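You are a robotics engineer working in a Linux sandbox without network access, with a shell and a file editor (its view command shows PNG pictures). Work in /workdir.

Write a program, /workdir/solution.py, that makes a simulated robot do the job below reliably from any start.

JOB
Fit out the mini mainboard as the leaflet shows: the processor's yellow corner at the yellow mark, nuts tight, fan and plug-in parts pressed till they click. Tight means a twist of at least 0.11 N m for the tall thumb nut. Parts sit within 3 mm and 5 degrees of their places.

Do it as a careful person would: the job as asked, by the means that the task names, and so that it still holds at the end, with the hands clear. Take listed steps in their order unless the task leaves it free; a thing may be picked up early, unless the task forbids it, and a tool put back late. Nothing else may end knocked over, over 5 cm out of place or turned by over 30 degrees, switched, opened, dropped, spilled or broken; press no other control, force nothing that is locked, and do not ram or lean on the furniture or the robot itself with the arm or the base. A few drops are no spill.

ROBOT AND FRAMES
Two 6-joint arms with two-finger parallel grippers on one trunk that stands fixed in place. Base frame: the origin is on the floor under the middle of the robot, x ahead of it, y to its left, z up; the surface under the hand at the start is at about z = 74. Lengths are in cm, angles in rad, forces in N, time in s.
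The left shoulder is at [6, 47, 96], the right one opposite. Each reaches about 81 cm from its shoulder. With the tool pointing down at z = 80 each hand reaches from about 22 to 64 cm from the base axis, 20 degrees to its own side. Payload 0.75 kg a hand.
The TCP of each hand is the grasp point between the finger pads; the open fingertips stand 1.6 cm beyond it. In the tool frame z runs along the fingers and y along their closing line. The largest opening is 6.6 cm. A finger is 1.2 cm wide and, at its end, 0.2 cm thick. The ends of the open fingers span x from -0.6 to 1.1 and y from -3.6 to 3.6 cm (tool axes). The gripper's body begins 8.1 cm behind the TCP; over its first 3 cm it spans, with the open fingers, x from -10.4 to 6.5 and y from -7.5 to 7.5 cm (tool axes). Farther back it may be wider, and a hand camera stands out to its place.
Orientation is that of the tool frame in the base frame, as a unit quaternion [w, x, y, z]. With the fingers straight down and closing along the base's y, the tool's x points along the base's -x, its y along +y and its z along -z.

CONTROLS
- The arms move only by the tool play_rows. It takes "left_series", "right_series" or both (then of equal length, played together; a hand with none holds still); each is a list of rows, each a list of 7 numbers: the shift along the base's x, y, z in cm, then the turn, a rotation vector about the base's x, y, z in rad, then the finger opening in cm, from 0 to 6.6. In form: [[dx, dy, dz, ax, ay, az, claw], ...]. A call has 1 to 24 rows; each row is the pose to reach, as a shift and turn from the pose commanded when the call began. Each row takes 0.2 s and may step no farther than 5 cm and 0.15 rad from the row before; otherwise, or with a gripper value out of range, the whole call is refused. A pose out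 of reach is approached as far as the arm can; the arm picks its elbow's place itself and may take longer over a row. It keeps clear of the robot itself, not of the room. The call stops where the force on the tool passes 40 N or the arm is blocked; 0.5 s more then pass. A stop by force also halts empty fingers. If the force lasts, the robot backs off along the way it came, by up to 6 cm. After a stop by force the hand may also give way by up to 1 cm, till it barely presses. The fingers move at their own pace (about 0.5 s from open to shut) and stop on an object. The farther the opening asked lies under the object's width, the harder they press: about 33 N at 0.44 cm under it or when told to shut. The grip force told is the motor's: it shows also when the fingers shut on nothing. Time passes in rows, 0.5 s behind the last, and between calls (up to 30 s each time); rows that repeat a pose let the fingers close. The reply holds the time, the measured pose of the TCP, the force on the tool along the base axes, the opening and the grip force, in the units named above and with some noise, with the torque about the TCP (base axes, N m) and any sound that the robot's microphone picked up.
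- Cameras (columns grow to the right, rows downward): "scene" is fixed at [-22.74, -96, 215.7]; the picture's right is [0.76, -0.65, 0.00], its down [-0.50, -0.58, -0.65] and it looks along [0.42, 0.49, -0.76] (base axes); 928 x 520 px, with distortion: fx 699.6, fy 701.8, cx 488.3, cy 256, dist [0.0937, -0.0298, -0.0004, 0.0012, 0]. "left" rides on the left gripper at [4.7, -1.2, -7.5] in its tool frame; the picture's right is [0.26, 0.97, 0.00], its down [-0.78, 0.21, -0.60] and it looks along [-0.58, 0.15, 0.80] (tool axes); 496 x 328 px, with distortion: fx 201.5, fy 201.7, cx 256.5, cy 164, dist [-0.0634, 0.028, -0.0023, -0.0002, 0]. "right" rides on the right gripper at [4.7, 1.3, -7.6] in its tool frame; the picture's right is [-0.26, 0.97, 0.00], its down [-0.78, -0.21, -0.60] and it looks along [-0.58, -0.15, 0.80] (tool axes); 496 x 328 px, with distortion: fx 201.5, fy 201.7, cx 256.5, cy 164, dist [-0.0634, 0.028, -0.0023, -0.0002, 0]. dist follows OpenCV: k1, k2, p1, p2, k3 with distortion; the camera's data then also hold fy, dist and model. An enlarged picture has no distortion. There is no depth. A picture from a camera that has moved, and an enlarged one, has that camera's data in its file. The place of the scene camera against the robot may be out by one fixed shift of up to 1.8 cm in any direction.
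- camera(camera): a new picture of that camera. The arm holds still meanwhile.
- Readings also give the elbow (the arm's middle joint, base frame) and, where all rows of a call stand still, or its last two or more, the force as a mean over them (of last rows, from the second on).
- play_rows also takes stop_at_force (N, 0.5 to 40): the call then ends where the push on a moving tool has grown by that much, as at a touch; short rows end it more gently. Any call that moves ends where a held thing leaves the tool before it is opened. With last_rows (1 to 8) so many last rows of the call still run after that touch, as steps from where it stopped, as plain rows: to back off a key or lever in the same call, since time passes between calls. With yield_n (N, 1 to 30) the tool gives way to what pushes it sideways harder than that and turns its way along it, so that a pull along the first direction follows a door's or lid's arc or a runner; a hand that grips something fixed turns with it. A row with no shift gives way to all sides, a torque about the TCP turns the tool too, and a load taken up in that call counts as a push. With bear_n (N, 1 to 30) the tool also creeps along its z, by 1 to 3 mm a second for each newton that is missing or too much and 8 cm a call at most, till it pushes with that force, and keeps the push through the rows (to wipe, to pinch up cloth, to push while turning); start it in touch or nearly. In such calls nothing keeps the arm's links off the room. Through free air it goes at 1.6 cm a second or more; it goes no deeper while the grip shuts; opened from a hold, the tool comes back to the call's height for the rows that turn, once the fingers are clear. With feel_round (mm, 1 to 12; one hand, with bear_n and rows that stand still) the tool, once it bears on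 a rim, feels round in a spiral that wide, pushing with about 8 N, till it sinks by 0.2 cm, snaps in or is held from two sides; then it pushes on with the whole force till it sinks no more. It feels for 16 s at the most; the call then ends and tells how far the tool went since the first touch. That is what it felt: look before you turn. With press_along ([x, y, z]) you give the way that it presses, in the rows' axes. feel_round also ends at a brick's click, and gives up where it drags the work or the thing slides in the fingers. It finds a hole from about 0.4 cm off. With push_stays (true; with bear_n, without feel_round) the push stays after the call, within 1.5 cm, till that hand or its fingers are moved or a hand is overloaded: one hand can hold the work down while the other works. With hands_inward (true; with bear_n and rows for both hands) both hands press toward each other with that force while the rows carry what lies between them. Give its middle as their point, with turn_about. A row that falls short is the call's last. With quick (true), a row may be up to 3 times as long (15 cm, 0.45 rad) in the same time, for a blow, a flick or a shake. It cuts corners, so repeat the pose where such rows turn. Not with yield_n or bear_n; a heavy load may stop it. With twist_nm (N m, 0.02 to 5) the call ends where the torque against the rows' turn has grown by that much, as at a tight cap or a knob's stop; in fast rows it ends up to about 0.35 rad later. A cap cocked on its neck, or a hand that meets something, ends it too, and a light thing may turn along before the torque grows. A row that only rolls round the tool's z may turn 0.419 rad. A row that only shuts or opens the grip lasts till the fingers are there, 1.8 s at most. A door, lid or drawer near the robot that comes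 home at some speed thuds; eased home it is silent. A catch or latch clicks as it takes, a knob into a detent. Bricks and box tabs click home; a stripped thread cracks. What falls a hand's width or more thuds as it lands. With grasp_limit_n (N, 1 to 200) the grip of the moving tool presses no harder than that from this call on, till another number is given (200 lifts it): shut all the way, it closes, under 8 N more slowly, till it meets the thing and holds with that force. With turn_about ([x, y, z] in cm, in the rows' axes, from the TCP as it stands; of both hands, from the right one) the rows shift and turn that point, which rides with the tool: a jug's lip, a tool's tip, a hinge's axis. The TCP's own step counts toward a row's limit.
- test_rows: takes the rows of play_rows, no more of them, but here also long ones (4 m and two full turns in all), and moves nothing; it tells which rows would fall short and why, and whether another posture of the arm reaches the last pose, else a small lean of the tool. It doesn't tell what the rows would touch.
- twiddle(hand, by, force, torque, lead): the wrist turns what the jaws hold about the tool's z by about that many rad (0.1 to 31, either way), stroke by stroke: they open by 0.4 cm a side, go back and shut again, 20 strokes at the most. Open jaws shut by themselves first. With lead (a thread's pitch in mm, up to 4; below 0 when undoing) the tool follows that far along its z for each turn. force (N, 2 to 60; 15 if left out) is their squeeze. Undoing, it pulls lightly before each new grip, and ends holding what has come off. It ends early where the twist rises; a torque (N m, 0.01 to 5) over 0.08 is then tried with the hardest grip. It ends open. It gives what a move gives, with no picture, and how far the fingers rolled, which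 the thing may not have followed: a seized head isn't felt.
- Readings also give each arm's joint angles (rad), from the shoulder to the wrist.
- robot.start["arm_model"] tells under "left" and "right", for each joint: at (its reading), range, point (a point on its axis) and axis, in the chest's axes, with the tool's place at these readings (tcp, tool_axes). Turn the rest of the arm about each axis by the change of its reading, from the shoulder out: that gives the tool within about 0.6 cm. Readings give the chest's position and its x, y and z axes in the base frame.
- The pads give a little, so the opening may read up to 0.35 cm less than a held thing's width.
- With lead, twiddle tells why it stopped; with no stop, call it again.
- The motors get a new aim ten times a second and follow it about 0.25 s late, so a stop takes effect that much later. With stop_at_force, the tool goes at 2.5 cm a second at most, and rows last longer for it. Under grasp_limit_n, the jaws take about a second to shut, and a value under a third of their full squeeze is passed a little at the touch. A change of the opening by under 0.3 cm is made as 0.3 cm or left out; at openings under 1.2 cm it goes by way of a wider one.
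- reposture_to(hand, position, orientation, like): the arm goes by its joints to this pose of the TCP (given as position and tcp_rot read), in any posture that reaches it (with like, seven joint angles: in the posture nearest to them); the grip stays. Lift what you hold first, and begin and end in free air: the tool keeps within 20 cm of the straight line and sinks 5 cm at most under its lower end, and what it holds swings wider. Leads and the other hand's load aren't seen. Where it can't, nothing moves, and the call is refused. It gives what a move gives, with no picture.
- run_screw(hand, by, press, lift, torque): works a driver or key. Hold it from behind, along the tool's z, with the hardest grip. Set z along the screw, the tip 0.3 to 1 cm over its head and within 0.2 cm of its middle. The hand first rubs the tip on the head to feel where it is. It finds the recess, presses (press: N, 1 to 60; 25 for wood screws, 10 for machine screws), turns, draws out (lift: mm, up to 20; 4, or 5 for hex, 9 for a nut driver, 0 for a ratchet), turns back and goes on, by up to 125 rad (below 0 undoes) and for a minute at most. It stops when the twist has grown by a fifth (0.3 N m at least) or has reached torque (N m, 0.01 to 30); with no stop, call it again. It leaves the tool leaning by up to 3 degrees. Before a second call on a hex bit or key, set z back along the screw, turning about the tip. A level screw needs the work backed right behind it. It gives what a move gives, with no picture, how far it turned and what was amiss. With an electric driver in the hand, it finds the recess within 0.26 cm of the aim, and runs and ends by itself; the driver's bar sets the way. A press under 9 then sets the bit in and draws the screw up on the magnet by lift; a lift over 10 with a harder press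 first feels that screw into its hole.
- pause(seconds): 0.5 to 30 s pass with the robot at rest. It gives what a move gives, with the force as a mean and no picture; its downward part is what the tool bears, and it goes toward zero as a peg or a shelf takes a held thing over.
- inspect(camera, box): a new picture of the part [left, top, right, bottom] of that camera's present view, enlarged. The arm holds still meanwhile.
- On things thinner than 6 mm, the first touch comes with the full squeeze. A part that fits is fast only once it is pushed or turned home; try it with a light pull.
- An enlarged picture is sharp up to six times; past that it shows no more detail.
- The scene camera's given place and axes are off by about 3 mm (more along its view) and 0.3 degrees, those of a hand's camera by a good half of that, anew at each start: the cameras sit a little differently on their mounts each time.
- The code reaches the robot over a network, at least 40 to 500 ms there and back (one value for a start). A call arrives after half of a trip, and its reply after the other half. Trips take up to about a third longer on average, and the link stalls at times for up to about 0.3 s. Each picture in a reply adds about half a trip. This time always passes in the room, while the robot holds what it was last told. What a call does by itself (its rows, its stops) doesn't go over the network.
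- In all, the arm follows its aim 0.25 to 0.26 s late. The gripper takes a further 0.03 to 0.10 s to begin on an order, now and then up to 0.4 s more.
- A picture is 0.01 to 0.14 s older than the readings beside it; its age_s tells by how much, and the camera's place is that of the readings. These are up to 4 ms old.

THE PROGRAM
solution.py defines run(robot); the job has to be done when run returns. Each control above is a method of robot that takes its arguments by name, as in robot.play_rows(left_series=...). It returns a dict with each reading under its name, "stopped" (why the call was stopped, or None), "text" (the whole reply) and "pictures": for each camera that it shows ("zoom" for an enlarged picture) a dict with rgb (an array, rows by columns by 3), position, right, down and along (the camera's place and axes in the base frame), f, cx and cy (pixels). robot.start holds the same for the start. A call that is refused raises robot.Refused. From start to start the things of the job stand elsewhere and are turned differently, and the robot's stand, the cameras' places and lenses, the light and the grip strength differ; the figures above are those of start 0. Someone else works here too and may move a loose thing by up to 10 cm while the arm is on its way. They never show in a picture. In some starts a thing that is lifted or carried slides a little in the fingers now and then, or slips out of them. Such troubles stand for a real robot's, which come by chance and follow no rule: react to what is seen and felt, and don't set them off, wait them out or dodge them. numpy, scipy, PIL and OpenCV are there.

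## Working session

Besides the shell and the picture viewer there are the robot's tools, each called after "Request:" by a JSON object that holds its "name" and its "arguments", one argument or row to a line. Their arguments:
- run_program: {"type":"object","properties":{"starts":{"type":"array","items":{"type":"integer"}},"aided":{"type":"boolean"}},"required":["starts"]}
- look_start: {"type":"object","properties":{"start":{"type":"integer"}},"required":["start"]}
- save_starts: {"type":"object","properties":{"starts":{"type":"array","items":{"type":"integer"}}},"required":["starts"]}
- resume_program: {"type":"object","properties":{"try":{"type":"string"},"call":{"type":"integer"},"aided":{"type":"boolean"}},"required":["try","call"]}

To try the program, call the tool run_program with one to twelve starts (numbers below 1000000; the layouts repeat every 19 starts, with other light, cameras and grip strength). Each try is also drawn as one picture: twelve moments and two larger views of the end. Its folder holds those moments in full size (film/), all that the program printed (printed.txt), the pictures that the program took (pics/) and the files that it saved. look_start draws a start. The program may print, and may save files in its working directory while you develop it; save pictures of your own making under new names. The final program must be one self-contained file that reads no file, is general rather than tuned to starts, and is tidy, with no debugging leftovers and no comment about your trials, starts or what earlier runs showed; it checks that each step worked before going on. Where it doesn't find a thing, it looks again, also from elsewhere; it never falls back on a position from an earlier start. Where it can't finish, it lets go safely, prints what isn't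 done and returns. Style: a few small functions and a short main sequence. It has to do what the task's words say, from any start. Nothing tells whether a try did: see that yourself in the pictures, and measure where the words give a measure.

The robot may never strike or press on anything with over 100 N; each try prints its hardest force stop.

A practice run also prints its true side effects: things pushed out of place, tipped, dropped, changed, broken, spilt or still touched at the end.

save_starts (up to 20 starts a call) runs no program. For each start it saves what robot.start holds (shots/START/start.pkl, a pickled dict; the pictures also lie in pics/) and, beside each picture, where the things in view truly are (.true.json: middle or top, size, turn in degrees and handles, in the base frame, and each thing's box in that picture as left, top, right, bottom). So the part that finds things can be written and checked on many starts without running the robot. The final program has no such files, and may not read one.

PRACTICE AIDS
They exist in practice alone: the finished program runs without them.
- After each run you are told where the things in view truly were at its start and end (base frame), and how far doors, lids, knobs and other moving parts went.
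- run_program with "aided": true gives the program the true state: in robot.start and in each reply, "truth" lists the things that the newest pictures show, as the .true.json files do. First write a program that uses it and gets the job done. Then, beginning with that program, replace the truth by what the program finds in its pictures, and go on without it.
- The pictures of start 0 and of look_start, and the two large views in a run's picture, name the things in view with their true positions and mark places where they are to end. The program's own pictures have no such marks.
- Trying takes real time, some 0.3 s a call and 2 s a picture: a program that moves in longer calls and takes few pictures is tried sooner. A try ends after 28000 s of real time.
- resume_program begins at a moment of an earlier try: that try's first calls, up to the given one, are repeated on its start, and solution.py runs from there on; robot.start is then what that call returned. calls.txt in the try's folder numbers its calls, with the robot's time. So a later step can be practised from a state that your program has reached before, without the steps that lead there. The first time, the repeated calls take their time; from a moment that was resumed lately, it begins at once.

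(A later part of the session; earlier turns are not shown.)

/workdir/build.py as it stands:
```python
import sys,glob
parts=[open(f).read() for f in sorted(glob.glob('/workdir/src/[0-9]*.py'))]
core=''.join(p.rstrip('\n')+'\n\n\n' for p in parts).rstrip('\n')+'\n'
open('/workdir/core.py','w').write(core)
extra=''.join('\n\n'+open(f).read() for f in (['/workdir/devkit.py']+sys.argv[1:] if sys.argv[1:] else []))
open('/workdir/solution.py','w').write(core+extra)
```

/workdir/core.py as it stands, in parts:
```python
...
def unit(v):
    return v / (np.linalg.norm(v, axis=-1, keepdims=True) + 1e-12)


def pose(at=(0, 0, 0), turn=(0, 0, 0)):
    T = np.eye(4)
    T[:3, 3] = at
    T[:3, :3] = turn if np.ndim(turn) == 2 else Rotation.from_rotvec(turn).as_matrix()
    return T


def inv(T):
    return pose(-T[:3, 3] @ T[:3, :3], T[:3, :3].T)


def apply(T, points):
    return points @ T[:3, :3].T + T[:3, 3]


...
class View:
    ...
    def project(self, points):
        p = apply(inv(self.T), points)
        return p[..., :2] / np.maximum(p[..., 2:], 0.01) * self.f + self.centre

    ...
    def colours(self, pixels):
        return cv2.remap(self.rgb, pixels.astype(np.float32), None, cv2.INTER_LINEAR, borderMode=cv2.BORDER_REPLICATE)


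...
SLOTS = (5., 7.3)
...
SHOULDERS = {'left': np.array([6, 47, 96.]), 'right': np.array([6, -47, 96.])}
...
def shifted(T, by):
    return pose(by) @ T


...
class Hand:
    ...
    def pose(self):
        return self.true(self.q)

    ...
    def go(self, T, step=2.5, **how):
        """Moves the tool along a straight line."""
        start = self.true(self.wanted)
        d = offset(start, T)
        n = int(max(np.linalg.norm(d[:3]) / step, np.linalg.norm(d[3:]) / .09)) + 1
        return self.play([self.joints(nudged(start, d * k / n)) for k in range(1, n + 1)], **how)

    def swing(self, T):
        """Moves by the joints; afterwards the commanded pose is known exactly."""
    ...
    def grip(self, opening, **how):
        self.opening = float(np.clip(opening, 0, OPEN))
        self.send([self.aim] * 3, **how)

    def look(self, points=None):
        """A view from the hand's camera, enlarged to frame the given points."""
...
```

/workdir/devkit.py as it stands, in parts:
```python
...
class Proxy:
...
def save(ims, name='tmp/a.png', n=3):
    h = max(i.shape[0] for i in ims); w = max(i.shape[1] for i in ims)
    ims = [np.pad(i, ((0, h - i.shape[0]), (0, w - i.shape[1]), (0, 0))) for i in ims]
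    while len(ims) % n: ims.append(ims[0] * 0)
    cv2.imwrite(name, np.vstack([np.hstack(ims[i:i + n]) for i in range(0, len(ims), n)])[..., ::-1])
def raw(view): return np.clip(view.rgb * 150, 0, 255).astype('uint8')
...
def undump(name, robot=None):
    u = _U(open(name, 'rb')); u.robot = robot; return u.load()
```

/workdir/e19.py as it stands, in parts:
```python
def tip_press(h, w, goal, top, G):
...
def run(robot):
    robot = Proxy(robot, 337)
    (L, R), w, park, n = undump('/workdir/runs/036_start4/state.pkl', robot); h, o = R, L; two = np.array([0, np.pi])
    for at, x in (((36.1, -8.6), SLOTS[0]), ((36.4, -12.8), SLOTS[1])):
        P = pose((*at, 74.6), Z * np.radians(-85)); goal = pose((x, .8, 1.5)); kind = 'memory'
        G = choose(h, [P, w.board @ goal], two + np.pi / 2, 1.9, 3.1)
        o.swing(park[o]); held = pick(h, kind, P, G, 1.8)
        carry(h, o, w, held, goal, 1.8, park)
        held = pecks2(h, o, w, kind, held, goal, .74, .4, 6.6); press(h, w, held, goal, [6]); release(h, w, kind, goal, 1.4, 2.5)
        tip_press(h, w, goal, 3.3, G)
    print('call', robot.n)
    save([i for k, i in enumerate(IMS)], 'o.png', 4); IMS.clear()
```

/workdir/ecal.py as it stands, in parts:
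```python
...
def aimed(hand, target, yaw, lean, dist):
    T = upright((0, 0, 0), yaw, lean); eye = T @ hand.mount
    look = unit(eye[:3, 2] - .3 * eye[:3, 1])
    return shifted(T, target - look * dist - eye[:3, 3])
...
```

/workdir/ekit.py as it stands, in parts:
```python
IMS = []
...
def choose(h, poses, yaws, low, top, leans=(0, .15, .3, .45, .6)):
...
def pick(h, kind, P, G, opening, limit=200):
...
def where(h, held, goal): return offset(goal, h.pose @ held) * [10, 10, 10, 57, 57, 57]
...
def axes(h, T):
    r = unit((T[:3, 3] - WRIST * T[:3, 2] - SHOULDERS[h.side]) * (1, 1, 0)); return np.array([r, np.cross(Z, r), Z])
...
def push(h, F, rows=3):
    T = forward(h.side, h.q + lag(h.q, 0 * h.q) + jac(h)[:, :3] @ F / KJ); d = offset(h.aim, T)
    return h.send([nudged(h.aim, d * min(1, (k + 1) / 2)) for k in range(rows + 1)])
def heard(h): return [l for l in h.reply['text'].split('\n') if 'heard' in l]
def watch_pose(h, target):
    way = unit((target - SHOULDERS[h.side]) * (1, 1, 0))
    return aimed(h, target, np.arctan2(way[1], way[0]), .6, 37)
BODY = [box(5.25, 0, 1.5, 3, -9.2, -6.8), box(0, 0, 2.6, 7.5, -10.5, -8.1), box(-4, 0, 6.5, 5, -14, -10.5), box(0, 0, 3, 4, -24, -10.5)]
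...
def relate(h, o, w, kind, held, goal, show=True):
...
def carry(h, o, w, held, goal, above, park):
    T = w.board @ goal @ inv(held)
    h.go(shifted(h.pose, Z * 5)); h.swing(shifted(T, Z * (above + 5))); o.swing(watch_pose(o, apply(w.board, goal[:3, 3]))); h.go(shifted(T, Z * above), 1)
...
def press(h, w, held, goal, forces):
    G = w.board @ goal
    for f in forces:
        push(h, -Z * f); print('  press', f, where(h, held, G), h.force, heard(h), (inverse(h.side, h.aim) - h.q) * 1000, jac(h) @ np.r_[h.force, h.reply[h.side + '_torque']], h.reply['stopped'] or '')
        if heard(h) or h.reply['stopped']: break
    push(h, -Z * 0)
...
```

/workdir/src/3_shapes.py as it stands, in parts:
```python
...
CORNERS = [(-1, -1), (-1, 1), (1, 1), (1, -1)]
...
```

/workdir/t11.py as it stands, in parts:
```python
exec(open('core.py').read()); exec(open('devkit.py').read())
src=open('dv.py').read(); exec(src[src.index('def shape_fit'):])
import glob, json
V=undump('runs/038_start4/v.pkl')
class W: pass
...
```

```bash
cd /workdir && cat $(ls -d runs/* | tail -1)/printed.txt | head -40 | cut -c1-170
```

```text
grasp (np.float64(1.5707963267948966), 0)
seen 0.9 [-0.07 -0.49 -0.01 -0.   -0.   -0.52]
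settle (array([-0.  , -0.08, -0.01]), 0)
width 0.58 33.0
held 0.76 moved [ 0.01 -0.02 -0.  ] [-0.13  0.11 -0.32]
relate [0.77 0.73 0.63] board [-0.06  0.1  -0.  ] held [-0.12 -0.02  0.05] [0.04 0.17 0.51]
     fine 0 [-0.29  1.08] -0.15 [ 3.88 -2.96  1.25]
     fine 1 [2.39 1.12] -0.29 [-5.79 -9.76  6.76]
     fine 2 [-0.84 -1.07] -0.08 [0.25 5.81 0.71]
     fine 3 [-0.71 -0.01] 0.47 [ 2.65  1.68 -8.09]
     fine 4 [-0.52  0.03] -0.33 [1.96 1.24 4.33]
     fine 5 [1.04 0.04] 0.08 [-3.7  -2.73  0.09]
  peck [-2.93  3.19 14.27  1.2   0.82 -0.4 ] [-1.18  0.56  5.18  0.54  0.22 -0.4 ] [-5.1  -0.21  3.6 ] []
     fine 0 [-0.03 -0.53] -0.01 [-1.29  1.89  0.41]
     fine 1 [-0.43  2.6 ] 0.01 [ 8.42 -7.85 -2.1 ]
     fine 2 [ 0.58 -1.46] -0.29 [-6.02  3.62  5.85]
     fine 3 [1.15 0.77] 0.02 [-2.12 -5.53  0.62]
     fine 4 [-0.15  0.45] 0.13 [ 1.75 -1.2  -2.4 ]
     fine 5 [-1.27 -1.59] -0.17 [0.37 8.67 2.07]
  peck [-5.25  2.31 19.45  0.22  1.52  0.03] [-1.07 -0.97  5.92 -0.74  0.33 -0.1 ] [-1.82 -0.25  2.9 ] []
relate [0.75 0.73 0.59] board [0.01 0.07 0.01] held [-0.12 -0.02 -0.06] [ 0.27 -1.93 -0.01]
     fine 0 [-0.6   0.75] 0.39 [ 4.19 -1.03 -7.12]
     fine 1 [-0.36 -1.32] -0.12 [-2.36  5.41  2.41]
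     fine 2 [-0.02  0.9 ] -0.22 [ 2.52 -2.96  2.74]
     fine 3 [1.39 1.65] 0.05 [-0.39 -9.17 -0.56]
     fine 4 [ 0.28 -1.32] 0.03 [-4.61  3.72  0.82]
     fine 5 [-0.84  0.17] -0.11 [3.44 1.62 0.61]
  peck [-0.91  0.26 10.2  -0.5   0.37  0.08] [-1.28 -0.61  5.69 -0.72  0.37 -0.36] [-3.82  0.2   4.2 ] []
     fine 0 [ 0.05 -0.25] 0.0 [-0.86  0.69  0.17]
     fine 1 [2.03 1.33] 0.16 [-3.61 -9.79 -1.18]
     fine 2 [ 0.17 -0.35] -0.25 [-1.56  0.8   4.24]
     fine 3 [0.01 1.76] 0.13 [ 4.69 -6.03 -3.12]
     fine 4 [-0.55 -0.98] 0.24 [-0.67  4.72 -3.68]
     fine 5 [-1.87 -1.65] -0.29 [ 2.23 10.46  3.46]
  peck [-2.15  1.04 14.29  0.65  0.58 -0.23] [-0.46 -0.8   5.82  0.11 -0.02 -0.22] [-5.29 -0.68  5.5 ] []
FAILED
  press 6 [-0.47 -0.71  5.72  0.11 -0.02 -0.22] [ 0.1  -0.75  4.19] [] [ 0.14 -8.39 -2.06  0.74 -0.1   0.14] [-0.31 -2.34 -1.1  -0.14  0.06  0.  ] 
tip 0 [-0.17  0.57 -8.08 -0.01  0.02 -0.  ]
  press 8 [-2.34 -1.17 -4.53] [-0.2  0.3  1.2] [] [-0.08 -9.26 -4.97 -1.5   0.12 -1.15] 
  press 14 [ -7.58  -6.54 -22.13] [0.4 0.6 1.8] [] [ -0.35 -12.04  -0.33  -0.89  -2.9    0.84] 
```

```bash
cd /workdir && cat >> ekit.py <<'EOF'
def tuck(h, o, w, kind, held, goal, top, inside, half, drop, tries=3):
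    for k in range(tries):
        if k: h.wanted = h.q; h.go(shifted(w.board @ goal @ inv(held), Z * (top + 1)))
        held = relate(h, o, w, kind, held, goal, k == 0)
        G = w.board @ goal; A = axes(h, G @ inv(held)); s = np.sign(A[0] @ G[:3, :2]) * (np.array(drop) > 0)
        tilt = s * drop / (2 * np.array(half)); at = lambda along, z, f: G @ pose((*(s * along), z), f * np.array([-tilt[1], tilt[0], 0])) @ inv(held)
        err = lambda: where(h, held, G)
        h.go(at(-.17, top + .6, 1), .5); a = err(); h.go(at(-.17, top - .25, 1), .25); b = err(); f1 = h.force
        h.go(at(.17, top - .3, 1), .08); c = err(); f2 = h.force; h.go(at(.05, inside - .3, 0), .15)
        print('  tuck', s, '\n    ', a, '\n    ', b, f1, '\n    ', c, f2, '\n    ', err(), h.force, heard(h))
        if err()[2] < inside * 10: return held
    raise SystemExit
EOF
sed -i 's/pecks2(h, o, w, kind, held, goal, .74, .4, 6.6)/tuck(h, o, w, kind, held, goal, .55, .35, (.1, 6.65), (0, .4))/; s/press(h, w, held, goal, \[6\])/press(h, w, held, goal, [6, 12, 18])/' e19.py
python3 build.py ecal.py ekit.py e19.py
```

```text
(no output)
```

Request:
{"name": "resume_program", "arguments": {
  "try": "036_start4",
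  "call": 337,
  "aided": true
}}

```text
start 4: the program ran to its end; ended at 482 s after 41 calls; force stops 0; side effects: pc memory0 is still touched; picture: runs/040_start4/film.png
truly, at the start (base frame, cm): green mainboard middle [40.8, 2.9, 76.0], turned -92.0 degrees; processor middle [30.9, 19.0, 75.7], turned -93.0 degrees; low cooler middle [46.3, 20.5, 75.5], turned -86.0 degrees; orange spacer middle [46.1, 35.7, 74.6], turned -87.0 degrees; orange spacer middle [36.5, 41.0, 74.6], turned -29.0 degrees; orange spacer middle [60.6, 30.0, 74.6], turned 125.0 degrees; orange spacer middle [38.3, 16.4, 74.6], turned -101.0 degrees; tall thumb nut middle [46.2, -10.0, 75.0], turned -21.0 degrees; tall thumb nut middle [49.3, -15.5, 75.3], turned 130.0 degrees; tall thumb nut middle [68.8, -22.3, 75.0], turned -33.0 degrees; tall thumb nut middle [50.5, -32.6, 75.0], turned 174.0 degrees; red memory module middle [35.7, -9.8, 76.2], turned -92.0 degrees; red memory module middle [35.6, -14.0, 76.2], turned -92.0 degrees; small fan middle [37.3, 34.9, 74.6], turned -148.0 degrees; blue drive middle [33.8, -25.6, 74.6], turned -75.0 degrees; gold heat sink middle [28.1, -21.5, 74.8], turned -44.0 degrees
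truly, at the end (base frame, cm): green mainboard middle [40.8, 2.9, 76.0], turned -92.0 degrees; processor middle [42.0, 5.1, 75.8], turned -92.0 degrees; low cooler middle [42.0, 5.1, 77.7], turned -92.0 degrees; orange spacer middle [38.4, 9.0, 76.0], turned -92.0 degrees; orange spacer middle [60.6, 30.0, 74.6], turned 125.0 degrees; orange spacer middle [38.1, 1.4, 76.0], turned -100.0 degrees; tall thumb nut middle [38.2, 1.4, 78.8], turned 167.0 degrees; tall thumb nut middle [49.3, -15.5, 75.3], turned 130.0 degrees; tall thumb nut middle [68.8, -22.3, 75.0], turned -33.0 degrees; tall thumb nut middle [50.5, -32.6, 75.0], turned 174.0 degrees; red memory module middle [41.4, -2.0, 77.7], turned -92.0 degrees; red memory module middle [36.4, -12.8, 76.2], turned -85.0 degrees; small fan middle [42.0, 5.1, 79.6], turned -92.0 degrees; blue drive middle [34.7, 6.7, 76.1], turned -92.0 degrees; gold heat sink middle [28.1, -21.5, 74.8], turned -44.0 degrees; purple radio module middle [59.0, -33.1, 74.7], turned 135.0 degrees
grasp (np.float64(1.5707963267948966), 0)
seen 0.9 [-0.07 -0.49 -0.01 -0.   -0.   -0.52]
settle (array([-0.01, -0.08, -0.07]), 0)
width 0.58 33.0
held 0.78 moved [ 0.   -0.02  0.  ] [-0.13  0.07 -0.26]
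relate [0.76 0.73 0.71] board [-0.06  0.1  -0.02] held [-0.13 -0.04  0.06] [0.24 0.24 0.59]
  tuck [-0.  1.] 
     [ 0.15 -1.61 11.6  -1.59 -0.03 -0.22] 
     [-0.83 -0.75  5.38 -1.63  0.18  0.17] [0.2 2.  7. ] 
     [-0.91 -0.73  5.6  -1.82 -0.17  0.  ] [-6.4 -6.2  4.5] 
     [-2.   -1.22  4.52 -0.24  0.18  0.23] [4.4 4.1 0.4] []
relate [0.72 0.75 0.59] board [ 0.03 -0.06  0.02] held [ 0.03 -0.01 -0.06] [0.12 0.3  0.42]
  tuck [-0.  1.] 
     [ 0.64 -1.5  10.28 -1.6  -0.15 -0.27] 
     [-1.01 -0.94  5.89 -1.55  0.54 -0.08] [-1.5 -1.6  4.7] 
     [-1.06 -0.69  5.75 -1.73 -0.05 -0.03] [-6.6 -6.5  4. ] 
     [-2.42 -0.17  4.98  0.08  0.31  0.42] [2.9 4.2 0.8] []
relate [0.73 0.75 0.57] board [-0.04 -0.13  0.1 ] held [ 0.04  0.01 -0.09] [ 0.1  -0.04 -0.16]
  tuck [-0.  1.] 
     [ 0.94 -3.16 11.11 -1.84  0.1  -0.37] 
     [ 0.88  0.    6.04 -1.52  0.24 -0.34] [-2.3 -3.3  4.3] 
     [-0.41  0.12  5.53 -1.74  0.08  0.08] [-6.  -7.1  4.9] 
     [-1.64  0.22  5.47 -0.01  0.11  0.15] [3.1 3.6 2.8] []
```

```bash
cd /workdir && cat $(ls -d runs/* | tail -1)/printed.txt | head -30 | cut -c1-130
```

```text
grasp (np.float64(1.5707963267948966), 0)
seen 0.9 [-0.07 -0.49 -0.01 -0.   -0.   -0.52]
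settle (array([-0.01, -0.08, -0.07]), 0)
width 0.58 33.0
held 0.78 moved [ 0.   -0.02  0.  ] [-0.13  0.07 -0.26]
relate [0.76 0.73 0.71] board [-0.06  0.1  -0.02] held [-0.13 -0.04  0.06] [0.24 0.24 0.59]
  tuck [-0.  1.] 
     [ 0.15 -1.61 11.6  -1.59 -0.03 -0.22] 
     [-0.83 -0.75  5.38 -1.63  0.18  0.17] [0.2 2.  7. ] 
     [-0.91 -0.73  5.6  -1.82 -0.17  0.  ] [-6.4 -6.2  4.5] 
     [-2.   -1.22  4.52 -0.24  0.18  0.23] [4.4 4.1 0.4] []
relate [0.72 0.75 0.59] board [ 0.03 -0.06  0.02] held [ 0.03 -0.01 -0.06] [0.12 0.3  0.42]
  tuck [-0.  1.] 
     [ 0.64 -1.5  10.28 -1.6  -0.15 -0.27] 
     [-1.01 -0.94  5.89 -1.55  0.54 -0.08] [-1.5 -1.6  4.7] 
     [-1.06 -0.69  5.75 -1.73 -0.05 -0.03] [-6.6 -6.5  4. ] 
     [-2.42 -0.17  4.98  0.08  0.31  0.42] [2.9 4.2 0.8] []
relate [0.73 0.75 0.57] board [-0.04 -0.13  0.1 ] held [ 0.04  0.01 -0.09] [ 0.1  -0.04 -0.16]
  tuck [-0.  1.] 
     [ 0.94 -3.16 11.11 -1.84  0.1  -0.37] 
     [ 0.88  0.    6.04 -1.52  0.24 -0.34] [-2.3 -3.3  4.3] 
     [-0.41  0.12  5.53 -1.74  0.08  0.08] [-6.  -7.1  4.9] 
     [-1.64  0.22  5.47 -0.01  0.11  0.15] [3.1 3.6 2.8] []
```

```bash
cd /workdir && python3 - <<'EOF'
s=open('ekit.py').read()
s=s.replace("""        print('  tuck', s,""","""        if k == 0: peek(h, o, w, held, goal)
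        print('  tuck', s,""")
s=s.replace("h.go(at(.17, top - .3, 1), .08); c = err(); f2 = h.force;","h.go(at(.17, top - .3, 1), .08); c = err(); f2 = h.force; peek(h, o, w, held, goal);")
s=s.replace("        if err()[2] < inside * 10: return held\n    raise SystemExit","        press(h, w, held, goal, [6, 10, 14, 18, 22]); peek(h, o, w, held, goal); save(IMS[-6:], 'o.png', 2)\n        raise SystemExit")
s+='''def peek(h, o, w, held, goal):
    for e in (-6.6, 6.6):
        v = o.look(apply(w.board @ goal, np.array([[i * .5, e + j * .5, .6] for i, j in CORNERS]))); IMS.append(np.clip(raw(v).astype(float) ** .6 * 10, 0, 255).astype('uint8'))
'''
s=s.replace("way = unit((target - SHOULDERS[h.side]) * (1, 1, 0))\n    return aimed(h, target, np.arctan2(way[1], way[0]), .6, 37)","way = unit((target - SHOULDERS[h.side]) * (1, 1, 0))\n    return aimed(h, target, np.arctan2(way[1], way[0]), .6, 37)")
open('ekit.py','w').write(s)
EOF
python3 build.py ecal.py ekit.py e19.py
```

```text
(no output)
```

Request:
{"name": "resume_program", "arguments": {
  "try": "036_start4",
  "call": 337,
  "aided": true
}}

```text
start 4: the program ran to its end; ended at 476 s after 35 calls; force stops 0; side effects: pc memory0 is still touched; picture: runs/041_start4/film.png
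truly, at the start (base frame, cm): green mainboard middle [40.8, 2.9, 76.0], turned -92.0 degrees; processor middle [30.9, 19.0, 75.7], turned -93.0 degrees; low cooler middle [46.3, 20.5, 75.5], turned -86.0 degrees; orange spacer middle [46.1, 35.7, 74.6], turned -87.0 degrees; orange spacer middle [36.5, 41.0, 74.6], turned -29.0 degrees; orange spacer middle [60.6, 30.0, 74.6], turned 125.0 degrees; orange spacer middle [38.3, 16.4, 74.6], turned -101.0 degrees; tall thumb nut middle [46.2, -10.0, 75.0], turned -21.0 degrees; tall thumb nut middle [49.3, -15.5, 75.3], turned 130.0 degrees; tall thumb nut middle [68.8, -22.3, 75.0], turned -33.0 degrees; tall thumb nut middle [50.5, -32.6, 75.0], turned 174.0 degrees; red memory module middle [35.7, -9.8, 76.2], turned -92.0 degrees; red memory module middle [35.6, -14.0, 76.2], turned -92.0 degrees; small fan middle [37.3, 34.9, 74.6], turned -148.0 degrees; blue drive middle [33.8, -25.6, 74.6], turned -75.0 degrees; gold heat sink middle [28.1, -21.5, 74.8], turned -44.0 degrees
truly, at the end (base frame, cm): green mainboard middle [40.8, 2.9, 76.0], turned -92.0 degrees; low cooler middle [42.0, 5.1, 77.7], turned -92.0 degrees; orange spacer middle [38.4, 9.0, 76.0], turned -92.0 degrees; orange spacer middle [60.6, 30.0, 74.6], turned 125.0 degrees; orange spacer middle [38.1, 1.4, 76.0], turned -100.0 degrees; tall thumb nut middle [38.2, 1.4, 78.8], turned 167.0 degrees; tall thumb nut middle [49.3, -15.5, 75.3], turned 130.0 degrees; tall thumb nut middle [68.8, -22.3, 75.0], turned -33.0 degrees; tall thumb nut middle [50.5, -32.6, 75.0], turned 174.0 degrees; red memory module middle [41.4, -2.1, 77.5], turned -92.0 degrees; red memory module middle [36.4, -12.8, 76.2], turned -85.0 degrees; small fan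 middle [42.0, 5.1, 79.6], turned -92.0 degrees; blue drive middle [34.7, 6.7, 76.1], turned -92.0 degrees; gold heat sink middle [28.1, -21.5, 74.8], turned -44.0 degrees; purple radio module middle [59.0, -33.1, 74.7], turned 135.0 degrees; memory rest middle [36.3, -10.7, 74.6], turned -85.0 degrees
grasp (np.float64(1.5707963267948966), 0)
seen 0.9 [-0.07 -0.49 -0.01 -0.   -0.   -0.52]
settle (array([-0.  , -0.08, -0.01]), 0)
width 0.58 33.0
held 0.77 moved [0.01 0.01 0.01] [-0.09  0.15 -0.47]
relate [0.78 0.75 0.61] board [-0.07  0.04 -0.  ] held [-0.03 -0.04  0.22] [0.07 0.46 0.82]
  tuck [-0.  1.] 
     [ 0.81 -1.76 11.05 -1.98 -0.17  0.03] 
     [-0.47 -1.5   5.44 -1.56  0.21  0.22] [0.3 1.  6. ] 
     [-1.4  -1.45  5.65 -1.76 -0.04  0.17] [-5.4 -5.5  4.4] 
     [-2.52 -1.59  5.54  0.14  0.58  0.32] [3.8 3.8 1.3] []
  press 6 [-2.51 -1.69  5.44  0.14  0.58  0.33] [-0.15 -0.63  3.99] [] [-0.14 -7.56 -3.11  1.44  0.62 -0.15] [-0.15 -2.29 -1.11 -0.19 -0.03  0.  ] 
  press 10 [-2.45 -1.31  4.75  0.25  0.59  0.33] [ 0.79 -0.08  8.75] [] [-0.04  3.32  0.74  4.11  3.88 -0.66] [-0.34 -5.23 -2.86 -0.33 -0.33 -0.03] 
  press 14 [-2.32 -1.28  3.73  0.35  0.83  0.26] [ 2.56  2.54 14.98] [] [ 0.6  18.56 -2.98  2.6  12.25 -1.19] [-0.26 -9.07 -5.41 -0.22 -0.81 -0.  ] 
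  press 18 [-1.93 -1.07  2.93  0.34  0.83  0.26] [ 1.61  1.44 18.53] [] [ 0.72 26.19 10.36  4.28  3.78  0.72] [ -0.22 -10.86  -6.03  -0.39  -0.55  -0.01] 
  press 22 [-1.51 -1.13  2.43  0.23  0.83  0.26] [-1.93 -2.85 22.51] [] [ 1.01 37.5  16.58  3.48  1.76  1.62] [ -0.13 -12.31  -5.64  -0.33   0.41  -0.01]
```

View /workdir/runs/041_start4/o.png

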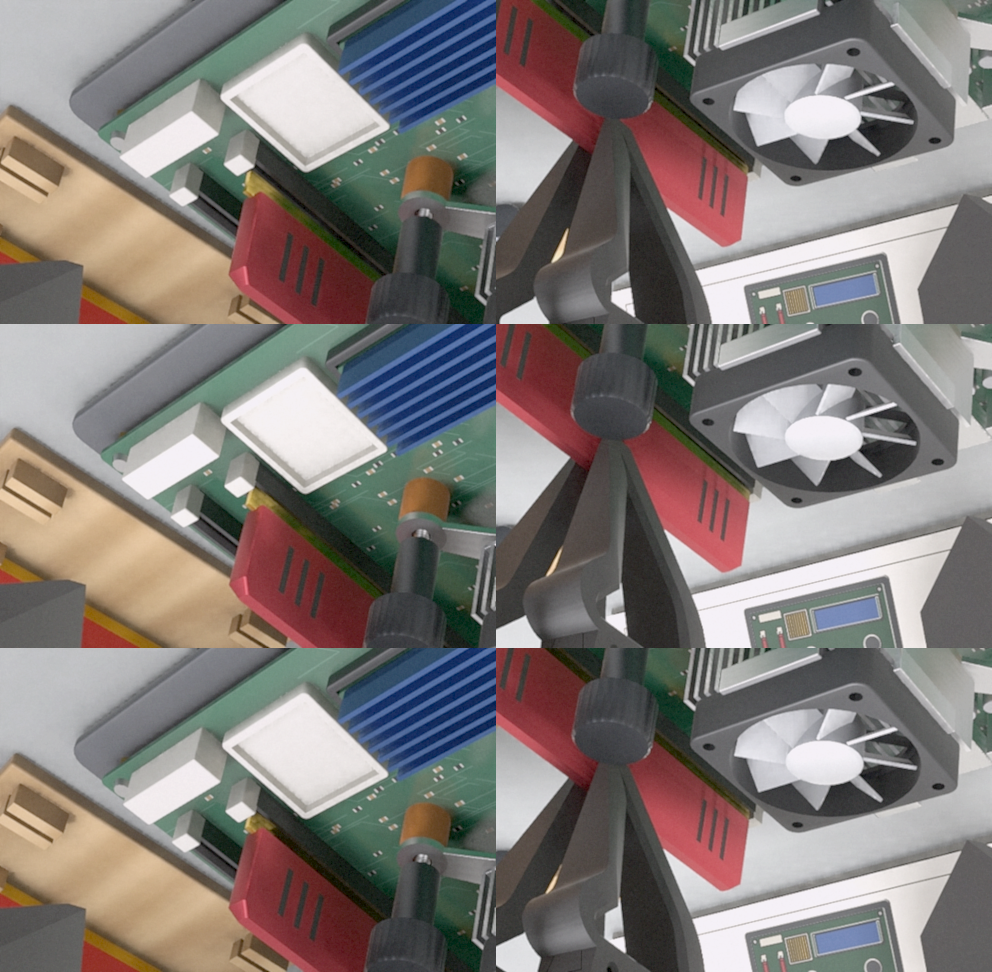

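```bash
cd /workdir && python3 - <<'EOF'
s=open('ekit.py').read()
s=s.replace("press(h, w, held, goal, [6, 10, 14, 18, 22]); peek(h, o, w, held, goal); save(IMS[-6:], 'o.png', 2)\n        raise SystemExit","press(h, w, held, goal, [8, 14, 18, 22, 26, 30, 34]); peek(h, o, w, held, goal); save(IMS[-6:], 'o.png', 2)\n        new = relate(h, o, w, kind, held, goal); print(where(h, new, w.board @ goal)); return held")
open('ekit.py','w').write(s)
s=open('e19.py').read()
s=s.replace("press(h, w, held, goal, [6, 12, 18]); ","").replace("        tip_press(h, w, goal, 3.3, G)\n","        if not any('snap' in l[3].get('text', '') for l in robot.log[-25:]): tip_press(h, w, goal, 3.3, G)\n")
open('e19.py','w').write(s)
EOF
python3 build.py ecal.py ekit.py e19.py
```

```text
(no output)
```

Request:
{"name": "resume_program", "arguments": {
  "try": "036_start4",
  "call": 337,
  "aided": true
}}

```text
start 4: the program ran to its end; ended at 562 s after 112 calls; force stops 0; side effects: none; picture: runs/042_start4/film.png
truly, at the start (base frame, cm): green mainboard middle [40.8, 2.9, 76.0], turned -92.0 degrees; processor middle [30.9, 19.0, 75.7], turned -93.0 degrees; low cooler middle [46.3, 20.5, 75.5], turned -86.0 degrees; orange spacer middle [46.1, 35.7, 74.6], turned -87.0 degrees; orange spacer middle [36.5, 41.0, 74.6], turned -29.0 degrees; orange spacer middle [60.6, 30.0, 74.6], turned 125.0 degrees; orange spacer middle [38.3, 16.4, 74.6], turned -101.0 degrees; tall thumb nut middle [46.2, -10.0, 75.0], turned -21.0 degrees; tall thumb nut middle [49.3, -15.5, 75.3], turned 130.0 degrees; tall thumb nut middle [68.8, -22.3, 75.0], turned -33.0 degrees; tall thumb nut middle [50.5, -32.6, 75.0], turned 174.0 degrees; red memory module middle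 [35.7, -9.8, 76.2], turned -92.0 degrees; red memory module middle [35.6, -14.0, 76.2], turned -92.0 degrees; small fan middle [37.3, 34.9, 74.6], turned -148.0 degrees; blue drive middle [33.8, -25.6, 74.6], turned -75.0 degrees; gold heat sink middle [28.1, -21.5, 74.8], turned -44.0 degrees
truly, at the end (base frame, cm): green mainboard middle [40.8, 2.9, 76.0], turned -92.0 degrees; processor middle [42.1, 5.1, 75.8], turned -92.0 degrees; low cooler middle [42.0, 5.1, 77.7], turned -92.0 degrees; orange spacer middle [38.4, 9.0, 76.0], turned -92.0 degrees; orange spacer middle [60.6, 30.0, 74.6], turned 125.0 degrees; orange spacer middle [38.1, 1.4, 76.0], turned -100.0 degrees; tall thumb nut middle [38.2, 1.4, 78.8], turned 167.0 degrees; tall thumb nut middle [49.3, -15.5, 75.3], turned 130.0 degrees; tall thumb nut middle [68.8, -22.3, 75.0], turned -33.0 degrees; tall thumb nut middle [50.5, -32.6, 75.0], turned 174.0 degrees; red memory module middle [41.4, -2.1, 77.2], turned -92.0 degrees; red memory module middle [41.3, -4.5, 77.2], turned -92.0 degrees; small fan middle [42.0, 5.1, 79.6], turned -92.0 degrees; blue drive middle [34.7, 6.7, 76.1], turned -92.0 degrees; gold heat sink middle [28.1, -21.5, 74.8], turned -44.0 degrees; purple radio module middle [59.0, -33.1, 74.7], turned 135.0 degrees
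.49] board [-0.01 -0.12  0.  ] held [-0.18 -0.07 -0.34] [-0.04 -3.03 -0.63]
[0.14 1.24 0.37 2.8  0.89 0.56]
tip 0 [ 0.37 -0.21 -6.36  0.03 -0.02 -0.02]
  press 8 [0.36 1.51 3.12] [1.  1.5 7.6] [] [-1.08 -0.48 -3.54  3.95  6.57  0.26] 
  press 14 [0.51 3.11 2.47] [ 0.5  1.1 13.2] [] [-0.19 12.39 11.24 -0.47  4.98  0.95] 
  press 20 [ 0.48  3.   -1.24] [ 1.4  3.  17.9] ['heard: snap'] [ 0.65 26.86 14.06  2.88  7.38 -0.87] 
grasp (np.float64(1.5707963267948966), 0)
seen 0.9 [-0.03 -0.56 -0.01 -0.01  0.   -0.38]
settle (array([ 0.09, -0.05,  0.08]), 4)
width 0.58 32.8
held 0.76 moved [0.   0.04 0.02] [-0.04  0.05 -0.3 ]
relate [0.78 0.76 0.73] board [-0.    0.04 -0.01] held [-0.03 -0.03  0.04] [0.19 0.43 0.68]
  tuck [-0.  1.] 
     [ 0.49 -1.14 11.3  -1.59 -0.23 -0.1 ] 
     [-0.52 -0.72  5.93 -1.65  0.36 -0.26] [-2.  -3.5  4.8] 
     [-0.74 -0.94  5.66 -2.07 -0.16  0.02] [-8.6 -6.1  4.8] 
     [-1.89 -0.73  4.88 -0.12 -0.01  0.33] [2.5 3.8 2. ] []
  press 8 [-1.78 -0.93  4.68 -0.13 -0.    0.33] [-1.91 -2.67  5.91] [] [-0.17 -1.58 -1.9   1.63  1.5  -0.17] [-0.22 -2.79 -0.72 -0.08  0.54  0.1 ] 
  press 14 [-1.99 -0.68  4.48 -0.02  0.12  0.23] [ 0.29  0.02 15.61] [] [ 0.03 15.49  4.25  3.24  5.45 -2.14] [-0.15 -8.57 -4.45 -0.25 -0.1   0.02] 
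  press 18 [-1.5  -0.72  3.28 -0.13  0.    0.23] [ 0.07 -0.4  18.66] [] [ 0.58 22.75 13.23  3.27 -0.04  0.74] [ -0.23 -10.2   -5.2   -0.28  -0.06   0.05] 
  press 22 [-1.19 -0.81  2.89 -0.13  0.    0.23] [-0.4  -0.96 24.07] [] [ 0.21 37.04 14.33  4.42  3.44  0.21] [ -0.17 -13.19  -6.64  -0.37  -0.1   -0.  ] 
  press 26 [-1.09 -0.91  2.79 -0.13  0.    0.24] [-1.44 -2.04 27.86] [] [-0.02 47.92 20.47  5.23  2.59 -0.03] [ -0.11 -14.83  -7.04  -0.24   0.37   0.01] 
  press 30 [-1.06 -1.3   0.58 -0.25  0.01  0.13] [-1.64 -1.84 28.82] [] [ 0.13 54.84 25.81  4.35  5.28 -1.18] [  0.05 -15.44  -7.38  -0.25   0.27  -0.  ] 
  press 34 [-0.83 -1.83 -5.92 -0.6  -0.13  0.15] [ 1.3   1.2  28.33] [] [ 0.95 55.97 34.48  2.71  7.34  2.64] [ -0.12 -15.99  -8.63  -0.29  -0.64  -0.01] 
relate [0.69 0.73 0.54] board [-0.01 -0.04  0.06] held [-0.12 -0.08 -0.22] [-0.22  0.   -0.31]
[ 0.41 -0.01 -3.31 -0.5  -0.32  0.33]
tip 0 [-0.36  0.03 -7.38  0.01 -0.01 -0.01]
  press 8 [-0.88  0.26  2.5 ] [-1.3 -1.9  7. ] [] [-0.   -1.93 -0.17  1.34  0.26  0.  ] 
  press 14 [-1.11  0.55  1.57] [-0.5  0.9 14.6] [] [ 0.38 13.22  6.81 -0.69  2.87 -0.51] 
  press 20 [-0.68 -1.98 -1.99] [-1.1 -2.9 18.8] ['heard: snap'] [ 3.34 24.66 14.98  3.51 -2.73  1.24] 
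call 449
```

```bash
cd /workdir && cat $(ls -d runs/* | tail -1)/printed.txt | head -34 | cut -c1-110
```

```text
grasp (np.float64(1.5707963267948966), 0)
seen 0.9 [-0.07 -0.49 -0.01 -0.   -0.   -0.52]
settle (array([-0.01, -0.08, -0.07]), 0)
width 0.58 33.0
held 0.78 moved [ 0.   -0.02  0.  ] [-0.13  0.07 -0.26]
relate [0.76 0.72 0.72] board [-0.06  0.1  -0.02] held [-0.11 -0.04  0.06] [0.24 0.19 0.58]
  tuck [-0.  1.] 
     [-0.25 -0.86 11.17 -1.64 -0.12 -0.36] 
     [-0.81 -1.46  5.53 -1.47  0.34  0.07] [-1.1 -2.4  4. ] 
     [-0.98 -1.33  5.55 -1.78 -0.02  0.02] [-7.  -6.5  4.5] 
     [-2.14 -1.35  4.68 -0.29  0.09  0.21] [3.4 4.2 1.5] []
  press 8 [-2.22 -1.29  4.48  0.03  0.35  0.25] [1.05 1.12 5.52] [] [ -0.86   4.45 -14.     4.33  14.33  -1.72
  press 14 [-2.11 -0.88  3.85 -0.1   0.46  0.14] [ 1.35  1.81 15.68] [] [ 1.89 13.78  7.77  0.17  1.94  0.89] 
  press 18 [-1.67 -1.21  3.25  0.    0.58  0.17] [ 1.92  1.53 18.58] [] [-0.14 30.99  1.21  4.33 10.39 -0.3 ] 
  press 22 [-1.34 -1.22  2.74 -0.01  0.69  0.18] [ 0.49 -0.02 23.27] [] [ 0.87 39.9  11.44  3.43  6.76  1.33] 
  press 26 [-1.68 -0.98  1.35  0.11  0.71  0.19] [ 1.1   0.89 27.96] [] [-0.62 46.58 22.53  7.25  5.39 -1.25] 
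  press 30 [-1.63 -1.07  0.92 -0.02  0.81  0.2 ] [ 0.01 -0.8  28.94] [] [ 1.11 60.69 25.74  3.45  3.94  2.18] 
  press 34 [-1.3  -1.54 -3.79 -0.26  0.8   0.11] [ 2.42  1.68 29.09] [] [ 1.02 64.48 30.71  3.55  9.03  0.27] 
relate [0.67 0.71 0.49] board [-0.01 -0.12  0.  ] held [-0.18 -0.07 -0.34] [-0.04 -3.03 -0.63]
[0.14 1.24 0.37 2.8  0.89 0.56]
tip 0 [ 0.37 -0.21 -6.36  0.03 -0.02 -0.02]
  press 8 [0.36 1.51 3.12] [1.  1.5 7.6] [] [-1.08 -0.48 -3.54  3.95  6.57  0.26] 
  press 14 [0.51 3.11 2.47] [ 0.5  1.1 13.2] [] [-0.19 12.39 11.24 -0.47  4.98  0.95] 
  press 20 [ 0.48  3.   -1.24] [ 1.4  3.  17.9] ['heard: snap'] [ 0.65 26.86 14.06  2.88  7.38 -0.87] 
grasp (np.float64(1.5707963267948966), 0)
seen 0.9 [-0.03 -0.56 -0.01 -0.01  0.   -0.38]
settle (array([ 0.09, -0.05,  0.08]), 4)
width 0.58 32.8
held 0.76 moved [0.   0.04 0.02] [-0.04  0.05 -0.3 ]
relate [0.78 0.76 0.73] board [-0.    0.04 -0.01] held [-0.03 -0.03  0.04] [0.19 0.43 0.68]
  tuck [-0.  1.] 
     [ 0.49 -1.14 11.3  -1.59 -0.23 -0.1 ] 
     [-0.52 -0.72  5.93 -1.65  0.36 -0.26] [-2.  -3.5  4.8] 
     [-0.74 -0.94  5.66 -2.07 -0.16  0.02] [-8.6 -6.1  4.8] 
```

```bash
cd /workdir && cat > t12.py <<'EOF'
exec(open('core.py').read()); exec(open('devkit.py').read())
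V=undump('runs/038_start4/v.pkl'); ims=[]
for k,(B,v) in enumerate(V):
    y0=(-4.8,-4.8,6,.8)[k]
    for x in SLOTS:
        g=np.stack(np.meshgrid(np.linspace(x-.8,x+.8,320),np.linspace(y0-1.5,y0+1,250)),-1); P=apply(B,np.dstack([g,g[...,:1]*0+2.01]))
        im=np.clip((v.colours(v.project(P))*150)**.6*13,0,255).astype('uint8')
        for t in (-.34,-.12,0,.12,.34): cv2.line(im,(int(160+t*200),0),(int(160+t*200),25),(255,0,255),1)
        cv2.putText(im,'%.2f'%((apply(inv(B),v.T[:3,3])[0]-x)/(apply(inv(B),v.T[:3,3])[2]-2)),(5,240),0,.6,(255,255,0),2); ims.append(im)
save(ims,n=4)
EOF
python3 t12.py
```

```text
(no output)
```

View /workdir/tmp/a.png

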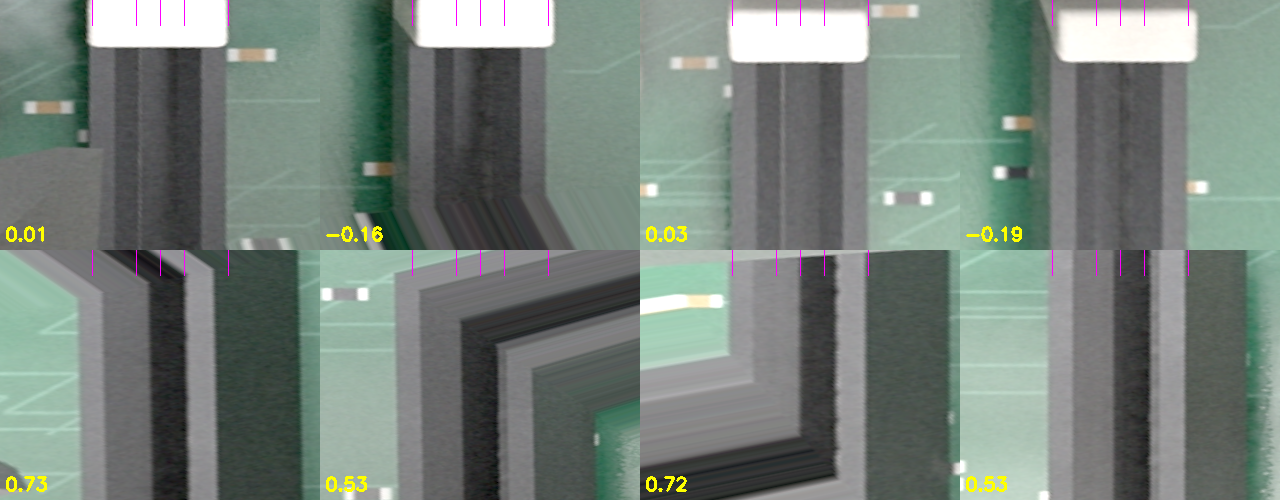

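```bash
cd /workdir
cat > e21.py <<'EOF'
def run(robot):
    robot = Proxy(robot, 337)
    (L, R), w, park, n = undump('/workdir/runs/036_start4/state.pkl', robot); h, o = R, L; two = np.array([0, np.pi])
    P = pose((36.1, -8.6, 74.6), Z * np.radians(-85)); goal = pose((SLOTS[0], .8, 1.5)); kind = 'memory'
    G = choose(h, [P, w.board @ goal], two + np.pi / 2, 1.9, 3.1)
    o.swing(park[o]); held = pick(h, kind, P, G, 1.8)
    carry(h, o, w, held, goal, 1.8, park); held = relate(h, o, w, kind, held, goal)
    for y in (0, .1, -.1):
        for x in (0, .08, .16, .24, -.08):
            G = w.board @ goal; T = G @ pose((x, y, 0)) @ inv(held)
            h.wanted = h.q; h.go(shifted(T, Z * 1.9)); h.go(shifted(T, Z * 1.1), .3); a = where(h, held, G)[:3]; h.go(shifted(T, Z * .1), .25); b = where(h, held, G); f = h.force
            if b[2] < 6.3: push(h, -Z * 10, 2)
            print(x, y, a, b, f, where(h, held, G)[:3])
            if b[2] > 5.3:
                h.wanted = h.q; h.go(shifted(T, Z * 1.9)); held = relate(h, o, w, kind, held, goal, False)
    save(IMS, 'o.png', 3)
EOF
python3 build.py ecal.py ekit.py e21.py
```

```text
(no output)
```

Request:
{"name": "resume_program", "arguments": {
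  "try": "036_start4",
  "call": 337,
  "aided": true
}}

```text
start 4: the program ran to its end; ended at 552 s after 104 calls; force stops 0; side effects: pc memory0 is still touched; picture: runs/043_start4/film.png
truly, at the start (base frame, cm): green mainboard middle [40.8, 2.9, 76.0], turned -92.0 degrees; processor middle [30.9, 19.0, 75.7], turned -93.0 degrees; low cooler middle [46.3, 20.5, 75.5], turned -86.0 degrees; orange spacer middle [46.1, 35.7, 74.6], turned -87.0 degrees; orange spacer middle [36.5, 41.0, 74.6], turned -29.0 degrees; orange spacer middle [60.6, 30.0, 74.6], turned 125.0 degrees; orange spacer middle [38.3, 16.4, 74.6], turned -101.0 degrees; tall thumb nut middle [46.2, -10.0, 75.0], turned -21.0 degrees; tall thumb nut middle [49.3, -15.5, 75.3], turned 130.0 degrees; tall thumb nut middle [68.8, -22.3, 75.0], turned -33.0 degrees; tall thumb nut middle [50.5, -32.6, 75.0], turned 174.0 degrees; red memory module middle [35.7, -9.8, 76.2], turned -92.0 degrees; red memory module middle [35.6, -14.0, 76.2], turned -92.0 degrees; small fan middle [37.3, 34.9, 74.6], turned -148.0 degrees; blue drive middle [33.8, -25.6, 74.6], turned -75.0 degrees; gold heat sink middle [28.1, -21.5, 74.8], turned -44.0 degrees
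truly, at the end (base frame, cm): green mainboard middle [40.8, 2.9, 76.0], turned -92.0 degrees; processor middle [42.1, 5.1, 75.8], turned -92.0 degrees; low cooler middle [42.0, 5.1, 77.7], turned -92.0 degrees; orange spacer middle [38.4, 8.9, 76.0], turned -93.0 degrees; orange spacer middle [60.6, 30.0, 74.6], turned 125.0 degrees; orange spacer middle [38.2, 1.4, 76.0], turned -100.0 degrees; tall thumb nut middle [38.3, 1.4, 78.8], turned 168.0 degrees; tall thumb nut middle [49.3, -15.5, 75.3], turned 130.0 degrees; tall thumb nut middle [68.8, -22.3, 75.0], turned -33.0 degrees; tall thumb nut middle [50.5, -32.6, 75.0], turned 174.0 degrees; red memory module middle [41.5, -2.1, 77.6], turned -91.0 degrees; red memory module middle [36.4, -12.8, 76.2], turned -85.0 degrees; small fan middle [42.0, 5.1, 79.6], turned -92.0 degrees; blue drive middle [34.8, 6.6, 76.1], turned -91.0 degrees; gold heat sink middle [28.1, -21.5, 74.8], turned -44.0 degrees; purple radio module middle [59.0, -33.1, 74.7], turned 135.0 degrees
grasp (np.float64(1.5707963267948966), 0)
seen 0.9 [-0.07 -0.49 -0.01 -0.   -0.   -0.52]
settle (array([-0.01, -0.08, -0.07]), 0)
width 0.58 33.0
held 0.78 moved [ 0.   -0.02  0.  ] [-0.13  0.07 -0.26]
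relate [0.76 0.73 0.67] board [-0.06  0.15 -0.01] held [-0.16 -0.03  0.03] [ 0.28 -0.03  0.49]
0 0 [ 1.71 -0.94  8.25] [-2.03 -1.3   5.82 -0.02  0.2   0.05] [-2.5 -2.3  6.1] [-1.99 -1.53  4.4 ]
relate [0.71 0.7  0.66] board [0.02 0.04 0.02] held [-0.13 -0.01 -0.02] [ 0.03 -0.07  0.06]
0.08 0 [ 1.9  -1.14  9.94] [-0.05 -0.06  5.04  0.18  0.19  0.15] [-0.5 -0.2  9. ] [-0.3  -0.4   4.12]
0.16 0 [ 2.24 -0.16 10.25] [1.41 0.31 5.05 0.19 0.07 0.15] [-0.9 -1.3  7.3] [1.42 0.36 4.95]
0.24 0 [ 2.18 -0.63 10.13] [ 2.32 -0.3   4.85  0.08 -0.04  0.04] [-1.  -1.9  6.9] [ 2.12 -0.21  4.75]
-0.08 0 [-1.11 -0.48 10.32] [-2.12 -0.06  5.42  0.19  0.3   0.14] [-1.2 -0.1  5.7] [-2.38 -0.3   4.51]
relate [0.71 0.74 0.7 ] board [-0.02 -0.13  0.01] held [ 0.1  -0.02 -0.02] [0.18 0.11 0.1 ]
0 0.1 [0.49 1.07 9.98] [-0.66  1.08  3.46  0.1   0.19  0.01] [-2.7 -3.7  4.7] [-0.76  1.18  3.46]
0.08 0.1 [ 0.35  0.42 10.77] [-0.58 -0.94  5.47  0.   -0.05  0.33] [-1.3 -0.4  5.9] [-0.47 -1.24  4.57]
relate [0.77 0.71 0.59] board [0.01 0.04 0.  ] held [-0.14 -0.   -0.06] [ 0.09 -4.21  0.2 ]
0.16 0.1 [ 2.17  1.59 10.84] [0.62 1.76 5.82 0.27 0.28 0.01] [-1.2  0.5  4.7] [0.46 1.28 3.41]
relate [0.74 0.76 0.58] board [ 0.02 -0.   -0.  ] held [-0.07  0.   -0.04] [-0.02 -3.6   0.11]
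0.24 0.1 [2.74 1.15 9.58] [ 0.35 -0.05  4.99  0.05  0.03  0.09] [ 0.1 -0.1  8.1] [ 0.15 -0.05  4.39]
-0.08 0.1 [ 0.91 -0.02  7.23] [-1.59  0.22  5.18 -0.05  0.02 -0.06] [-2.2 -1.1  7.2] [-1.74  0.1   4.66]
0 -0.1 [1.   0.09 7.01] [-0.51  0.05  5.66  0.15  0.26 -0.14] [-0.2 -0.7  5.6] [-0.39 -0.24  4.66]
relate [0.82 0.79 0.72] board [-0.01 -0.14 -0.03] held [ 0.13 -0.01  0.06] [ 0.07  0.28 -0.19]
0.08 -0.1 [ 2.67 -1.27  8.96] [ 1.78 -0.2   4.83 -0.02 -0.08 -0.12] [0.9 1.5 9.7] [ 1.85 -0.28  4.84]
0.16 -0.1 [ 4.02 -3.11  7.42] [ 2.86 -0.38  4.55  0.1  -0.18  0.01] [-1.9 -2.9  8.6] [ 2.8  -0.4   4.53]
0.24 -0.1 [ 3.  -1.1 10.7] [1.93 0.2  4.51 0.19 0.17 0.13] [ 2.7  1.8 10.6] [1.95 0.03 4.4 ]
-0.08 -0.1 [-1.21 -1.12 10.07] [-0.19  0.02  5.24  0.12 -0.18 -0.04] [-3.  -2.5  5.3] [-0.16  0.1   3.53]
```

```bash
cd /workdir && cat $(ls -d runs/* | tail -1)/printed.txt | head -14 | cut -c1-140
```

```text
grasp (np.float64(1.5707963267948966), 0)
seen 0.9 [-0.07 -0.49 -0.01 -0.   -0.   -0.52]
settle (array([-0.01, -0.08, -0.07]), 0)
width 0.58 33.0
held 0.78 moved [ 0.   -0.02  0.  ] [-0.13  0.07 -0.26]
relate [0.76 0.73 0.67] board [-0.06  0.15 -0.01] held [-0.16 -0.03  0.03] [ 0.28 -0.03  0.49]
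0 0 [ 1.71 -0.94  8.25] [-2.03 -1.3   5.82 -0.02  0.2   0.05] [-2.5 -2.3  6.1] [-1.99 -1.53  4.4 ]
relate [0.71 0.7  0.66] board [0.02 0.04 0.02] held [-0.13 -0.01 -0.02] [ 0.03 -0.07  0.06]
0.08 0 [ 1.9  -1.14  9.94] [-0.05 -0.06  5.04  0.18  0.19  0.15] [-0.5 -0.2  9. ] [-0.3  -0.4   4.12]
0.16 0 [ 2.24 -0.16 10.25] [1.41 0.31 5.05 0.19 0.07 0.15] [-0.9 -1.3  7.3] [1.42 0.36 4.95]
0.24 0 [ 2.18 -0.63 10.13] [ 2.32 -0.3   4.85  0.08 -0.04  0.04] [-1.  -1.9  6.9] [ 2.12 -0.21  4.75]
-0.08 0 [-1.11 -0.48 10.32] [-2.12 -0.06  5.42  0.19  0.3   0.14] [-1.2 -0.1  5.7] [-2.38 -0.3   4.51]
relate [0.71 0.74 0.7 ] board [-0.02 -0.13  0.01] held [ 0.1  -0.02 -0.02] [0.18 0.11 0.1 ]
0 0.1 [0.49 1.07 9.98] [-0.66  1.08  3.46  0.1   0.19  0.01] [-2.7 -3.7  4.7] [-0.76  1.18  3.46]
```

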